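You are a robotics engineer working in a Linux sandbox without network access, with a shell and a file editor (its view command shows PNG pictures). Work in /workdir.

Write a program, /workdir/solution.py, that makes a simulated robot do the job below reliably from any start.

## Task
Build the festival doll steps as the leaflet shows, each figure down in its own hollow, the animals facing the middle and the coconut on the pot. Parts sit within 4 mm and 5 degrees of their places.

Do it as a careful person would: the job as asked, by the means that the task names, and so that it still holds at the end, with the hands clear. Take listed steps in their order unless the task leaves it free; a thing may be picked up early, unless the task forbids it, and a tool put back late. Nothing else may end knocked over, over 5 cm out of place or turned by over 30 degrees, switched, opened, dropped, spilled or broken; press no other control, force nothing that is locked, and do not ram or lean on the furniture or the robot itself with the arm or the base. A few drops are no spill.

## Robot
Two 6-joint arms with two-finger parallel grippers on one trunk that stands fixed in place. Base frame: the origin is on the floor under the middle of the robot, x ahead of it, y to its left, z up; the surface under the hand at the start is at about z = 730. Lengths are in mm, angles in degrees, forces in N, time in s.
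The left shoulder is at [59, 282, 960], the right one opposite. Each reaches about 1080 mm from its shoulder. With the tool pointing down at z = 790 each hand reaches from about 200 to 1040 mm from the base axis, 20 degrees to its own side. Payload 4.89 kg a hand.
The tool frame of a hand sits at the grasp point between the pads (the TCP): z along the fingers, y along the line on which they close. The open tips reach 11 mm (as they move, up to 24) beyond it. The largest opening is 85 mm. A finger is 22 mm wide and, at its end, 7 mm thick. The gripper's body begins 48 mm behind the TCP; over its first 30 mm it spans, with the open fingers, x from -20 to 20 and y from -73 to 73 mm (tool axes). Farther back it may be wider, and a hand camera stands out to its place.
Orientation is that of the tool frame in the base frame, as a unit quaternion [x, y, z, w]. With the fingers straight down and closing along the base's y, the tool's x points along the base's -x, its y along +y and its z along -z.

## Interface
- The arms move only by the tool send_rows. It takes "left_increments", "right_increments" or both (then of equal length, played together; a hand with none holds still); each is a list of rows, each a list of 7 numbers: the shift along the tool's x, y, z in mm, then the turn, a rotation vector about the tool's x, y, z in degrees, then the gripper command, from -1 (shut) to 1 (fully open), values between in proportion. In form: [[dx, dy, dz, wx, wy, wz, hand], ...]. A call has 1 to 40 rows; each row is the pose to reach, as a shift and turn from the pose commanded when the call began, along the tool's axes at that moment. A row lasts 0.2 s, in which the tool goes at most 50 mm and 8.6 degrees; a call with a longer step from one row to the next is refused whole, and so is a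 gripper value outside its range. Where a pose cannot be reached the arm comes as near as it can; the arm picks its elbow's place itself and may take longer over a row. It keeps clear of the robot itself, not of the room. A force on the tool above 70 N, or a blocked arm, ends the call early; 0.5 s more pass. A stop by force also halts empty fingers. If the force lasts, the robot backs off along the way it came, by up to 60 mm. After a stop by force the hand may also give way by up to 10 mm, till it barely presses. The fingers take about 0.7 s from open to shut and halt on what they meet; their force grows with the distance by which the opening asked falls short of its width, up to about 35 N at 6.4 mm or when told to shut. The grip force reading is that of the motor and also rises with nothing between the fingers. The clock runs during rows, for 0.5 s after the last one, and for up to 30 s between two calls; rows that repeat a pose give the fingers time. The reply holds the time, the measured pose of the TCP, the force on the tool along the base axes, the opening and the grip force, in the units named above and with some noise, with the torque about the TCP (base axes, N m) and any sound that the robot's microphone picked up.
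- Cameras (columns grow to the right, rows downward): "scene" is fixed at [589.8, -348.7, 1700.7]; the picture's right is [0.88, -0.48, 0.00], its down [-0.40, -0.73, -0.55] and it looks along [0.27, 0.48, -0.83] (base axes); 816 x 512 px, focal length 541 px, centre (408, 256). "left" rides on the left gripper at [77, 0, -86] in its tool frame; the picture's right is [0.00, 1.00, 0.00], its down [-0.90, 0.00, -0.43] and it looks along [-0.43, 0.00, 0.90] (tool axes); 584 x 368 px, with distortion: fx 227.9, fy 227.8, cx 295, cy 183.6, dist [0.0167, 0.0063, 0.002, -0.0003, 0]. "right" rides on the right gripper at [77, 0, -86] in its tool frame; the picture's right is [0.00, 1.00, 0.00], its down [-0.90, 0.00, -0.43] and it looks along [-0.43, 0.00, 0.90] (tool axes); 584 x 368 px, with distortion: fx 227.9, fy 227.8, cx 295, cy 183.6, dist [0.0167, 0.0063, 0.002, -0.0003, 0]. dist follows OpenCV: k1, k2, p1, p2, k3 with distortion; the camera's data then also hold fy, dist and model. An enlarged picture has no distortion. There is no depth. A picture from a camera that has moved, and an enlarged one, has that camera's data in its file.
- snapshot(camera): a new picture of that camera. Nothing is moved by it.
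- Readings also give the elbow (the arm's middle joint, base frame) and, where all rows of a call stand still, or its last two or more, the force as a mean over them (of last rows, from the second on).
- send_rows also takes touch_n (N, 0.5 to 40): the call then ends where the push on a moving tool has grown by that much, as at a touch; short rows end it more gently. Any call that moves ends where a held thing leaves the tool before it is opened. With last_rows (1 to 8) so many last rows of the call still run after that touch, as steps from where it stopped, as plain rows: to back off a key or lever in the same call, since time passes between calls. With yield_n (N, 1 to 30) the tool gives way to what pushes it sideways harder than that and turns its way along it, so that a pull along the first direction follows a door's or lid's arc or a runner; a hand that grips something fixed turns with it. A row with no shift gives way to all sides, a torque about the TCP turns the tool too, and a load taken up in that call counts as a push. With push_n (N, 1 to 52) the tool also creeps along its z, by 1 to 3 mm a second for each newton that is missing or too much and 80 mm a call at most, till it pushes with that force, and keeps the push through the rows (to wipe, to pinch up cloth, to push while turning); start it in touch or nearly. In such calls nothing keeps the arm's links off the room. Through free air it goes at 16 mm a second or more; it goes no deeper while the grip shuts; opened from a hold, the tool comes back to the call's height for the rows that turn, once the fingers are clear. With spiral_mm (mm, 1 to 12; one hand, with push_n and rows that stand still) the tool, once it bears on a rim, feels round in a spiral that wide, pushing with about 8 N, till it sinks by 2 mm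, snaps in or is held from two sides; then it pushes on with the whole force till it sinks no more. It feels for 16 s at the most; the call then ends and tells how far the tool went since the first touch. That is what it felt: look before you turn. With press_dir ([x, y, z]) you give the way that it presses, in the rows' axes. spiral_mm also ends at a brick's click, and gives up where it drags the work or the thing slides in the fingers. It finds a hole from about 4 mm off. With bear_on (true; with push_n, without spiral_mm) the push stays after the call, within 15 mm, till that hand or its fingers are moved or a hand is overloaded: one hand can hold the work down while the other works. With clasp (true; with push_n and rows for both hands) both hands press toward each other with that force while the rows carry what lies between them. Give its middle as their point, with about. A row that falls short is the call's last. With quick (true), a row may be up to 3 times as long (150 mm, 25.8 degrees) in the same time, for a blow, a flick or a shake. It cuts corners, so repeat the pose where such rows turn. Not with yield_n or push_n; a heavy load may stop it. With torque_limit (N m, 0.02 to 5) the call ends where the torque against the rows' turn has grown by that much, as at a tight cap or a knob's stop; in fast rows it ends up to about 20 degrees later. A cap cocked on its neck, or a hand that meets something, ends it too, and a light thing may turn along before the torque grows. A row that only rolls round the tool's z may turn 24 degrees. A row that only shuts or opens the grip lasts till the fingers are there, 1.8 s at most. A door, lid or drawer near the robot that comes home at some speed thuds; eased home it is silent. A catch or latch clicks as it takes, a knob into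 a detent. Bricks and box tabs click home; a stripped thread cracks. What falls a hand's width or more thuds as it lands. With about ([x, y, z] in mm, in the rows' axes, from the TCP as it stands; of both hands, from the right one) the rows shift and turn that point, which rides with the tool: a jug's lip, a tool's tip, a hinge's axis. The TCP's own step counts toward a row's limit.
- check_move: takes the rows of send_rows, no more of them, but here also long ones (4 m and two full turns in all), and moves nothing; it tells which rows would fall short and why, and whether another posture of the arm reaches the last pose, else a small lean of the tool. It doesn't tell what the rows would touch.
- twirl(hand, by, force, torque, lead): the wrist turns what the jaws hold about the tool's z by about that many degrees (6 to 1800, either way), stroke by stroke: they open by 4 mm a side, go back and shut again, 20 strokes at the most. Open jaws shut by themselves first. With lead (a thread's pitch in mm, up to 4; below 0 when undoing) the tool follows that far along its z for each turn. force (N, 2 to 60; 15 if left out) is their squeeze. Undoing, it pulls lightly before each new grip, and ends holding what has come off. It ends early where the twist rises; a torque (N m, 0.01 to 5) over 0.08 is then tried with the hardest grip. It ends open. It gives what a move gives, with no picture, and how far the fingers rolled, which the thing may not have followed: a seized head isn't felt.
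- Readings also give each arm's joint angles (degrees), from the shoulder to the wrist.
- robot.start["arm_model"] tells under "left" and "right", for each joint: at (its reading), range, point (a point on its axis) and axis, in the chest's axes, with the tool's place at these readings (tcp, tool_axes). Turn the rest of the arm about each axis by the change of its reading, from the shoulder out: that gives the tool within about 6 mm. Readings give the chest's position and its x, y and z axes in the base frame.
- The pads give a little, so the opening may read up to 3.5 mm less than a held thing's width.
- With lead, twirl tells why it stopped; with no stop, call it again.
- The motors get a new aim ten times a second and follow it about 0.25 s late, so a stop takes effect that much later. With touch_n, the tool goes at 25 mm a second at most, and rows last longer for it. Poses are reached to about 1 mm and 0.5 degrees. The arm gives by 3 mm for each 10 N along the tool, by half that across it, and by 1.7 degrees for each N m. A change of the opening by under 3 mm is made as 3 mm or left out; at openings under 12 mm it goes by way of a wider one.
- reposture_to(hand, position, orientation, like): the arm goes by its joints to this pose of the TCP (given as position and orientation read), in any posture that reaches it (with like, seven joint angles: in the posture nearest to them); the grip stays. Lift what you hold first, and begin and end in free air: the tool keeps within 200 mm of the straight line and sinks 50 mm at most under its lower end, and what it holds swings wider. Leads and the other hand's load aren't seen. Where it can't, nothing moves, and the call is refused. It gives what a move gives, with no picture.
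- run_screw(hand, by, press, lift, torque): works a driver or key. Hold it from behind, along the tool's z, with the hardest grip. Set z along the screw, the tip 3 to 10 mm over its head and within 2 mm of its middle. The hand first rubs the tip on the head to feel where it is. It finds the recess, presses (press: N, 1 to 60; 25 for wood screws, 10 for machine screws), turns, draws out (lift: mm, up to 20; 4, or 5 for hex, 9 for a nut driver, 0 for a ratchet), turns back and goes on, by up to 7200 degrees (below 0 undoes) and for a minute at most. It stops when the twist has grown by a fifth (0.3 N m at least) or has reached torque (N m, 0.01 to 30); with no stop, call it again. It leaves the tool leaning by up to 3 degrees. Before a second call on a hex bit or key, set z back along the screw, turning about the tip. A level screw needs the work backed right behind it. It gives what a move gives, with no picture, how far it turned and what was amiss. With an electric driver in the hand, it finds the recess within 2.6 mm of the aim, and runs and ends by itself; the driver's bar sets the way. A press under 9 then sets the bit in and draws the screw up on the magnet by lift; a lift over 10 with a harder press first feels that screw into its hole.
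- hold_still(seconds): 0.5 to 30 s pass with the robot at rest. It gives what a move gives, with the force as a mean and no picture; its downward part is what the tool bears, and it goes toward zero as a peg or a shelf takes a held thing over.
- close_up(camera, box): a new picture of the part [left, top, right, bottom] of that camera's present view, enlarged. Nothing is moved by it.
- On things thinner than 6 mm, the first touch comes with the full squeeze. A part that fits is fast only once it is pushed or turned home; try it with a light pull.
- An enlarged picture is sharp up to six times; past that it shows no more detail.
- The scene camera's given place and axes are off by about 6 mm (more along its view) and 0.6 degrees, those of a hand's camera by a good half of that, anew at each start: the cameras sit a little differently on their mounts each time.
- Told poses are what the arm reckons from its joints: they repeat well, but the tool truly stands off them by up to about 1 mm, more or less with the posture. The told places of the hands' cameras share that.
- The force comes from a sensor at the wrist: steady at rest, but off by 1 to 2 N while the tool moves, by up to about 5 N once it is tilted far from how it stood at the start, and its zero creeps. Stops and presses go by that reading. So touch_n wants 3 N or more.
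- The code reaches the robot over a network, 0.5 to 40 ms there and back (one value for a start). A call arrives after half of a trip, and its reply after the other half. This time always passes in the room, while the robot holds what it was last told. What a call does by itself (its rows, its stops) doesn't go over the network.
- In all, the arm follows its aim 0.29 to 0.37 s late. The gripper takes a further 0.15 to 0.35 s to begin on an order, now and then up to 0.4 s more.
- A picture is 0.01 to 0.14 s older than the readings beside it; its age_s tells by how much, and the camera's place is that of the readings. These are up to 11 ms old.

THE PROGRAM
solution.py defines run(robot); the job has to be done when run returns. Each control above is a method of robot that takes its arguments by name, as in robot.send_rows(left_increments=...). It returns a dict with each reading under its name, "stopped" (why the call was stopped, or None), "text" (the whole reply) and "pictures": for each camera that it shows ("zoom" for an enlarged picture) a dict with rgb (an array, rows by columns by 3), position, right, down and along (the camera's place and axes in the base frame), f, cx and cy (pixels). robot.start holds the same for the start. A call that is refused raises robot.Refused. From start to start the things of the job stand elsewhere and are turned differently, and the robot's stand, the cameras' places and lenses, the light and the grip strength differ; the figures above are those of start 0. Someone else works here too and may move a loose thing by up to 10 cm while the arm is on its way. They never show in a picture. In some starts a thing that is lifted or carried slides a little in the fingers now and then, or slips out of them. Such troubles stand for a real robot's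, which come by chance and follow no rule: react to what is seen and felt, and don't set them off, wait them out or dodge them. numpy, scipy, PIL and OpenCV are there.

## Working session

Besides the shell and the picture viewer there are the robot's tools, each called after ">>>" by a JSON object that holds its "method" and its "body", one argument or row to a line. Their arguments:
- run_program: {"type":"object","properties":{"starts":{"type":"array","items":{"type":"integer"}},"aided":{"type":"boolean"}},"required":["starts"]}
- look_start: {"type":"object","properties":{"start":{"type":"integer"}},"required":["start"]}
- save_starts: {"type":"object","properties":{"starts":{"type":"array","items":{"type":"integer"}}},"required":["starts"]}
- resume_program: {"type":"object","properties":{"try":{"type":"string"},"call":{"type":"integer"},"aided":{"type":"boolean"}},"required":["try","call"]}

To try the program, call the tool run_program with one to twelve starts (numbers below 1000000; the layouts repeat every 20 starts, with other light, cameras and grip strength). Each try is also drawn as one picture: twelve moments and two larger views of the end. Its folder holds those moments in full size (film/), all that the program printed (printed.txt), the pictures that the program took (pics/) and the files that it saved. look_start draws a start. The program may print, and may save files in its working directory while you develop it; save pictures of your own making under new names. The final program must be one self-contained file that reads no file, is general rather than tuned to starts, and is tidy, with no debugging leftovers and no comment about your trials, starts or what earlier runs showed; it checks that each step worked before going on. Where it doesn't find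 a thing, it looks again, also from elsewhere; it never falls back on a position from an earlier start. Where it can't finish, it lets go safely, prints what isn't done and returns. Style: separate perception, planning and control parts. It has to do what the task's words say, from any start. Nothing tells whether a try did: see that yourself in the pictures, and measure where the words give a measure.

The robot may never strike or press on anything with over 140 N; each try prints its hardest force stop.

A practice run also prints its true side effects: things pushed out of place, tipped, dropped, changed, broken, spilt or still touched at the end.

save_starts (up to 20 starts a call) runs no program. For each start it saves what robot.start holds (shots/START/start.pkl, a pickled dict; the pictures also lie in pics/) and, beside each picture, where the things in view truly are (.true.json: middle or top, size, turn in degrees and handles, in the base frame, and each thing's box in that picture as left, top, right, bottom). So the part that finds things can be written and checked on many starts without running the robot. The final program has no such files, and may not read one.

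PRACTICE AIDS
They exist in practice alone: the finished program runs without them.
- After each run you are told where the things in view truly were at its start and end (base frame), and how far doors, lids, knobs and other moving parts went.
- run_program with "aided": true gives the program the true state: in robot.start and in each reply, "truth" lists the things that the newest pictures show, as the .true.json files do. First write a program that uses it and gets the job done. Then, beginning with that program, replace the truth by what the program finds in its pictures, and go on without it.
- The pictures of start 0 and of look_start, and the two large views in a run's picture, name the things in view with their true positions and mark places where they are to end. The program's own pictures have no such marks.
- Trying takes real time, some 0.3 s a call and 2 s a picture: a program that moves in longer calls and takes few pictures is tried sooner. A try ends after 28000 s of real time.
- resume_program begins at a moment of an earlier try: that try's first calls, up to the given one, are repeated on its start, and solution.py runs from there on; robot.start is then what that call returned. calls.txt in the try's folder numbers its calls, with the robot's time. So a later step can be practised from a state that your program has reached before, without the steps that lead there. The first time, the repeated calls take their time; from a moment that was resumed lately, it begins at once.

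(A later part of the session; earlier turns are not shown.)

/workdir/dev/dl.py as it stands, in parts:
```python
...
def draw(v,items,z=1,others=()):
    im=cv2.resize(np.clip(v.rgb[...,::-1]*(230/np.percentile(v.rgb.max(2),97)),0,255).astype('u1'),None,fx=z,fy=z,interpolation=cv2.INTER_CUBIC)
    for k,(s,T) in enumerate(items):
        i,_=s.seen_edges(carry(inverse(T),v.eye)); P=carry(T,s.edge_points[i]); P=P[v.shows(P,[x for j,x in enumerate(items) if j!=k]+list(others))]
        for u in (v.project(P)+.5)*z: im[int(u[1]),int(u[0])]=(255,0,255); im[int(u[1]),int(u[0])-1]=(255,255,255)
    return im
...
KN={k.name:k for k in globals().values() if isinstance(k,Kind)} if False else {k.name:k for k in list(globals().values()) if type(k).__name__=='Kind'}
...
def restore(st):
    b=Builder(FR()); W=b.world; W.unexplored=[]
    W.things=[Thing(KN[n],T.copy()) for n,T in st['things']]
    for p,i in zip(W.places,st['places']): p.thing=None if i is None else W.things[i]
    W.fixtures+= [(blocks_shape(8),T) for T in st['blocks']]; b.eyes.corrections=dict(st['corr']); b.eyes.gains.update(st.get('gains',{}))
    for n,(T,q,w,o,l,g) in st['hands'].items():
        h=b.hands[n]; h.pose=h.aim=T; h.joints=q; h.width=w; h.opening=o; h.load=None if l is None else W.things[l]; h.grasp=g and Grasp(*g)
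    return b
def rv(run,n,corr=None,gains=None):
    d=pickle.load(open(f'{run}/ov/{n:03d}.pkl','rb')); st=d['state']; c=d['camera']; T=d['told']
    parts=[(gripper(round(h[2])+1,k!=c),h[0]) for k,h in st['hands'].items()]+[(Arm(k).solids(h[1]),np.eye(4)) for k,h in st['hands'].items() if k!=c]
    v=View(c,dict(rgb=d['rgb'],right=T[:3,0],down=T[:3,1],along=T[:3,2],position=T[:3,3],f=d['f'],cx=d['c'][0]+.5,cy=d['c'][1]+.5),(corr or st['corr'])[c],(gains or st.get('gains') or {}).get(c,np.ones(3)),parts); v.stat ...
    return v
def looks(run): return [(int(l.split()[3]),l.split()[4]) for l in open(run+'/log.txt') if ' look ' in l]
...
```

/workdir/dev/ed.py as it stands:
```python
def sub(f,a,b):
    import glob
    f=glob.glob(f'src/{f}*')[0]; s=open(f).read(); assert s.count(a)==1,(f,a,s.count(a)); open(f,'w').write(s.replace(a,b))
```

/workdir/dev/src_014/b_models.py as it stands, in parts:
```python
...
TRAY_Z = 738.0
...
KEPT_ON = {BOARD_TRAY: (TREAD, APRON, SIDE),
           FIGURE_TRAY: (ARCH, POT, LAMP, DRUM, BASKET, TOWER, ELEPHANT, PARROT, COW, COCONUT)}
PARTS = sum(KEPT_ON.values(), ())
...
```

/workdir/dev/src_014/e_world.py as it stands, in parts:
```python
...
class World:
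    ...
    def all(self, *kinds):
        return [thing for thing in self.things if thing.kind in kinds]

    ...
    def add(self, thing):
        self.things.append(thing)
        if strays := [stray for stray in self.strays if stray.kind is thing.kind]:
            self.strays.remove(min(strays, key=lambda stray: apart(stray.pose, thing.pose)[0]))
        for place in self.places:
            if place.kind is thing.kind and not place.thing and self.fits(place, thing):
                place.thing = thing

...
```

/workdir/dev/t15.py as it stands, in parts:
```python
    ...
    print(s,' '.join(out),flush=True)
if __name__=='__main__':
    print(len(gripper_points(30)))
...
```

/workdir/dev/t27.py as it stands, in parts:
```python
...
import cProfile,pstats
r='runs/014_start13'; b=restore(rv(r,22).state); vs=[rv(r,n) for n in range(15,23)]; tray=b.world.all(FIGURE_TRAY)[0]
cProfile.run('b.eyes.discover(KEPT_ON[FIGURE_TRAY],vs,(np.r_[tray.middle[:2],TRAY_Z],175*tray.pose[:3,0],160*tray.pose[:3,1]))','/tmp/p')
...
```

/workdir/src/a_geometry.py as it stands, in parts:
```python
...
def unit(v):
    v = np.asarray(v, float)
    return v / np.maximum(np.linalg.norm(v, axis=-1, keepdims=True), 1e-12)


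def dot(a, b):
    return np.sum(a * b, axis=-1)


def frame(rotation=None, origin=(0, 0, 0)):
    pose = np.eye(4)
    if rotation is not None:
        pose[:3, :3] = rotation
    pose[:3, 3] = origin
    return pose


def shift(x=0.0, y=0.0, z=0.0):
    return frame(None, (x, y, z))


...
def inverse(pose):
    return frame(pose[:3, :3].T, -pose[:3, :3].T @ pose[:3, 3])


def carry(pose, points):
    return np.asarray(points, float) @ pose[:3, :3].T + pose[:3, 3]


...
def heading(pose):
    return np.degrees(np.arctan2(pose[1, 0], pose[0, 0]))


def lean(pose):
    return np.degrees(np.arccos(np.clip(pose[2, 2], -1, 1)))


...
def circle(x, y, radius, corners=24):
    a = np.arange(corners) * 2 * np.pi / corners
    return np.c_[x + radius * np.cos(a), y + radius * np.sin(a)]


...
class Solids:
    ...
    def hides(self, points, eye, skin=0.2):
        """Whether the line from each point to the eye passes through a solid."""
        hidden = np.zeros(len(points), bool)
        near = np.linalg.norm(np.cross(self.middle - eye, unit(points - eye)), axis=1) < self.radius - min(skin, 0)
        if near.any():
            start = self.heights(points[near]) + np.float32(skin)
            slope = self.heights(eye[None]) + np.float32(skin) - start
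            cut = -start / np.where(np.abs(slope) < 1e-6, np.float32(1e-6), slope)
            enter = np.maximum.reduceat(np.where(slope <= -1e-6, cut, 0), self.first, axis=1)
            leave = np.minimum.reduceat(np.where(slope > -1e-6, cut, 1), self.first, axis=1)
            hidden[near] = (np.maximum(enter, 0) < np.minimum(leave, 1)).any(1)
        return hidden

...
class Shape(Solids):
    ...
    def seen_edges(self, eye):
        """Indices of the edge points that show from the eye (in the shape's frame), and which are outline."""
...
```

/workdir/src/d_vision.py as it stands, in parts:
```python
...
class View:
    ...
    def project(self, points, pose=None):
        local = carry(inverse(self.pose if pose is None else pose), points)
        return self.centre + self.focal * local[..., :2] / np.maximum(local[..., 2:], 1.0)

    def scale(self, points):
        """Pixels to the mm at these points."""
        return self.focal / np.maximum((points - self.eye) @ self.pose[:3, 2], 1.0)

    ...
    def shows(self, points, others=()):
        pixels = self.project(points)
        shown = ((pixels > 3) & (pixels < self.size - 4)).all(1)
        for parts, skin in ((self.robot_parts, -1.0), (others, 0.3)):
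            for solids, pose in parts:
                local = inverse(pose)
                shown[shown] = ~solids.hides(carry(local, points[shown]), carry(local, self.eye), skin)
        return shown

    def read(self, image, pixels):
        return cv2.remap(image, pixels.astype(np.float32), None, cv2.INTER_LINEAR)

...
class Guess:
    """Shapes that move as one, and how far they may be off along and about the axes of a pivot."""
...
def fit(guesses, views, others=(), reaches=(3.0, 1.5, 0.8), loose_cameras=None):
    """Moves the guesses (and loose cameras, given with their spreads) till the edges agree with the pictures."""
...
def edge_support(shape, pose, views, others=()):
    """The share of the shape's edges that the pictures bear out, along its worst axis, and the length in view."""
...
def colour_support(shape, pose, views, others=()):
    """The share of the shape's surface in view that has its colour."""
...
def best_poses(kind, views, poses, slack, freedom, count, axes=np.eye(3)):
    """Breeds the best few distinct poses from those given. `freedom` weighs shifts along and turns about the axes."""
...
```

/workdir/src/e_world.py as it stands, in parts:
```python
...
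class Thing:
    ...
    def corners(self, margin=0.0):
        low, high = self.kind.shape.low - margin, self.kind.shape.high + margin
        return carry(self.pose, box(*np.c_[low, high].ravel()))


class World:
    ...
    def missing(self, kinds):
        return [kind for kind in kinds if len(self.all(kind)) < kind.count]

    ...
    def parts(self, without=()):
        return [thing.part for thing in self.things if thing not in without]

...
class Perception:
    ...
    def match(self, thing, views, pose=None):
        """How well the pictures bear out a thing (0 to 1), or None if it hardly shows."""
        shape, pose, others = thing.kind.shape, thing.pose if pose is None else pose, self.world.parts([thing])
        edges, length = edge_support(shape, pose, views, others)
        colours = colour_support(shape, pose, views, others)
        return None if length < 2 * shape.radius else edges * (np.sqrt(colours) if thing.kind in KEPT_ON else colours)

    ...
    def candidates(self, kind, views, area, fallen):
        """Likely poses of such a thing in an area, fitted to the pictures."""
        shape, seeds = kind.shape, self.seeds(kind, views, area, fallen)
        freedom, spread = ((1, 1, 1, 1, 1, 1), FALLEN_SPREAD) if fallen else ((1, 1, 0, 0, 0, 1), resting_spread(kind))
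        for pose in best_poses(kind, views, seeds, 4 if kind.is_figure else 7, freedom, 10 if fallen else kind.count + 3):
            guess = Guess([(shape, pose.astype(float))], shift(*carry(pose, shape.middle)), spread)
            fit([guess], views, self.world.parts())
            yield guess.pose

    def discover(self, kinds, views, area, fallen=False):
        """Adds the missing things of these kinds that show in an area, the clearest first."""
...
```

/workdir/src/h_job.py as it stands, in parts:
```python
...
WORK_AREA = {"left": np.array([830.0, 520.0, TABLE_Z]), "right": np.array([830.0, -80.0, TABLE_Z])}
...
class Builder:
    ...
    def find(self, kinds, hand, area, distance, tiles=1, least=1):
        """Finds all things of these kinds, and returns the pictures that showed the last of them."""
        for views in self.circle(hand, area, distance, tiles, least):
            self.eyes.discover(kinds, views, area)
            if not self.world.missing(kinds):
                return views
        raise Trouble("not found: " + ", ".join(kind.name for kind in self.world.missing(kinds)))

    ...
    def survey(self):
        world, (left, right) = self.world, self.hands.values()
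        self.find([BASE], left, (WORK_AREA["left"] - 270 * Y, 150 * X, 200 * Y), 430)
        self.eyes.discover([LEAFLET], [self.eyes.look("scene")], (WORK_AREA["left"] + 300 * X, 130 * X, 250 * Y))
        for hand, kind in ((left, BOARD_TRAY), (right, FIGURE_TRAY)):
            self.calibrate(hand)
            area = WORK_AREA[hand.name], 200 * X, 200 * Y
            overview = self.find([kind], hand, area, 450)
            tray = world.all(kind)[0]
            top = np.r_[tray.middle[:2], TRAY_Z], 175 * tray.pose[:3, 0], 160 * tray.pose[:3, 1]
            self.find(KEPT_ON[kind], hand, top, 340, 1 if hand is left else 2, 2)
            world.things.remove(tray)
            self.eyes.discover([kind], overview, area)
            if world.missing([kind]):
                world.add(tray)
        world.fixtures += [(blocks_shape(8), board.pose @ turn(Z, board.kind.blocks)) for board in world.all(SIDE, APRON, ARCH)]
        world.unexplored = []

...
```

```bash
cd /workdir; cat > /tmp/e7.py <<'E'
exec(open('dev/ed.py').read())
sub('a','''        near = np.linalg.norm(np.cross(self.middle - eye, unit(points - eye)), axis=1) < self.radius - min(skin, 0)
''','''        near = off_line(self.middle, eye, points) < self.radius - min(skin, 0)
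''')
sub('a','''def frame(rotation''','''def off_line(point, a, b):
    """The distance of a point from the stretch between a and b."""
    share = np.clip(dot(point - a, b - a) / (dot(b - a, b - a) + 1e-9), 0, 1)
    off = a + share[..., None] * (b - a) - point
    return np.sqrt(dot(off, off))


def frame(rotation''')
sub('a','''    return np.sum(a * b, axis=-1)''','''    return np.einsum("...k,...k->...", a, b)''')
sub('d','''        for parts, skin in ((self.robot_parts, -1.0), (others, 0.3)):
            for solids, pose in parts:
                local = inverse(pose)
                shown[shown] = ~solids.hides(carry(local, points[shown]), carry(local, self.eye), skin)
        return shown
''','''        parts = [*self.robot_parts, *others]
        if shown.any() and parts:
            middles = np.array([pose[:3, :3] @ solids.middle + pose[:3, 3] for solids, pose in parts])
            low, high = points[shown].min(0), points[shown].max(0)
            misses = off_line(middles, self.eye, (low + high) / 2) - np.linalg.norm(high - low) / 2
            for k, (solids, pose) in enumerate(parts):
                if misses[k] < solids.radius:
                    local, skin = inverse(pose), -1.0 if k < len(self.robot_parts) else 0.3
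                    shown[shown] = ~solids.hides(carry(local, points[shown]), carry(local, self.eye), skin)
        return shown
''')
sub('e','''edges * (np.sqrt(colours) if thing.kind in KEPT_ON else colours)''','''edges * (1 if thing.kind in KEPT_ON else colours)''')
sub('e','''        for pose in best_poses(kind, views, seeds, 4 if kind.is_figure else 7, freedom, 10 if fallen else kind.count + 3):
''','''        poses = best_poses(kind, views, seeds, 4 if kind.is_figure else 7, freedom, 10 if fallen else kind.count + 3)
        for pose in poses[:1] if kind in KEPT_ON else poses:
''')
sub('h','''            area = WORK_AREA[hand.name], 200 * X, 200 * Y
            overview = self.find([kind], hand, area, 450)
''','''            self.find([kind], hand, (WORK_AREA[hand.name], 200 * X, 200 * Y), 450)
''')
sub('h','''            world.things.remove(tray)
            self.eyes.discover([kind], overview, area)
            if world.missing([kind]):
                world.add(tray)
''','')
sub('h','''        """Finds all things of these kinds, and returns the pictures that showed the last of them."""
''','''        """Finds all things of these kinds that stand in an area."""
''')
sub('h','''                return views
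''','''                return
''')
E
python3 /tmp/e7.py; python3 dev/t26.py runs/014* &
cat > dev/t28.py <<'E'
exec(open('dev/dl.py').read())
ims=[]
for r,ns,reach in (('runs/014_start5',(25,26),125),('runs/014_start17',(57,58),125),('runs/014_start2',range(66,74),125)):
    vs=[rv(r,n) for n in ns]; b=restore(vs[-1].state); W,E=b.world,b.eyes; t0=time.time(); n0=len(W.things)
    mid={'5':(905,500),'7':(850,300),'2':(883,-39)}[r[-1]]
    E.discover(PARTS,vs,(np.r_[mid,TRAY_Z],reach*X,reach*Y),True)
    for t in W.things[n0:]: print(r,t.kind.name,t.middle,heading(t.pose),lean(t.pose),E.match(t,vs),time.time()-t0)
    ims+=[draw(v,W.parts()) for v in (vs if len(vs)==2 else (vs[2],vs[6]))]
cv2.imwrite('view/a.png',np.vstack([np.hstack(ims[k::2]) for k in range(2)]))
E
python3 dev/t28.py; wait
```

```text
runs/014_start5 side [904.82 483.91 804.59] -91.62432263373009 0.11774904528175338 0.6925620551408607 20.804999351501465
runs/014_start17 tread [843.07 329.07 834.38] 153.7271543791587 0.5783500211852277 0.7802937692051459 19.515527963638306
runs/014_start2 tower [969.26 -81.25 767.74] 175.48772574047695 0.4925290666060478 0.577617519316049 25.115609169006348
014_start0 base:2s base(4mm 0d m0.73) | leaf:2s  | tray:2s  | trea:11s  | tray:2s  | arch:52s basket(0mm 7d m0.55) elepha(1mm 0d m0.34) 302 MB
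014_start13 base:1s base(4mm 0d m0.68) | leaf:1s  | tray:1s  | trea:6s  | tray:1s  | arch:31s  308 MB
014_start17 base:1s  | leaf:1s  | tray:1s  | trea:6s  | tray:1s  | arch:25s basket(0mm 19d m0.50) 311 MB
014_start2 base:1s base(5mm 0d m0.67) | leaf:1s  | tray:1s  | trea:5s  | tray:1s  | arch:25s elepha(1mm 1d m0.38) 311 MB
014_start5 base:1s base(4mm 1d m0.84) | leaf:1s  | tray:1s  | trea:4s  | tray:1s  | arch:22s basket(0mm 13d m0.48) elepha(0mm 0d m0.36) tower(2mm 2d m0.35) elepha(1mm 1d m0.31) 312 MB
```

```bash
cd /workdir; cat > dev/t29.py <<'E'
exec(open('dev/dl.py').read())
def crop(v,t,size=290,on=True,W=None):
    u=v.project(t.corners(2)); c=(u.min(0)+u.max(0))/2; z=size/np.ptp(u,axis=0).max()*1.1
    M=np.array([[z,0,size/2-z*c[0]],[0,z,size/2-z*c[1]]]); im=cv2.warpAffine(np.clip(v.smooth*0+v.rgb*(235/np.percentile(v.rgb.max(2),97)),0,255).astype('u1')[...,::-1].copy(),M,(size,size),flags=cv2.INTER_CUBIC)
    s,T=t.part; i,_=s.seen_edges(carry(inverse(T),v.eye)); P=carry(T,s.edge_points[i]); P=P[v.shows(P)]
    if on:
        for p in v.project(P)@M[:,:2].T+M[:,2]: cv2.circle(im,(int(p[0]*16),int(p[1]*16)),14,(255,0,255),-1,cv2.LINE_AA,4)
    return im
def best_views(r,kind,n=6):
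    out=[]
    for k,c in looks(r):
        if k<15: continue
        v=rv(r,k); b=restore(rv(r,max(k,23)).state)
        for t in b.world.all(kind):
            P=carry(t.pose,kind.shape.face_points[::5]); sh=v.shows(P,b.world.parts([t])).mean()
            if sh>.9 and t not in [h.load for h in b.hands.values()]:
                d=unit(carry(inverse(t.pose),v.eye)); out.append((v.scale(t.middle),d,k,v,t,b))
    out.sort(key=lambda e:-e[0]); sel=[]
    for e in out:
        if all(e[1]@x[1]<0.96 if kind.fold else abs(e[1][2]-x[1][2])>.06 for x in sel): sel.append(e)
    return sel[:n]
if __name__=='__main__':
    rows=[]
    for name in sys.argv[1:]:
        row=[]
        for sc,d,k,v,t,b in best_views('runs/014_start13',KN[name]):
            g=Guess([t.part],shift(*t.middle),(3,3,.5,.3,.3,8)); fit([g],[v],b.world.parts([t])); t.pose=g.pose
            im=crop(v,t); cv2.putText(im,'%d e%.2f c%.2f'%(k,edge_support(*t.part,[v])[0],colour_support(*t.part,[v])),(3,14),0,.5,(0,255,255)); row.append(im)
        rows.append(np.hstack(row+[np.zeros_like(row[0])]*(6-len(row))))
    cv2.imwrite('view/a.png',np.vstack(rows))
E
python3 dev/t29.py coconut elephant tower basket
```

```text
(no output)
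```

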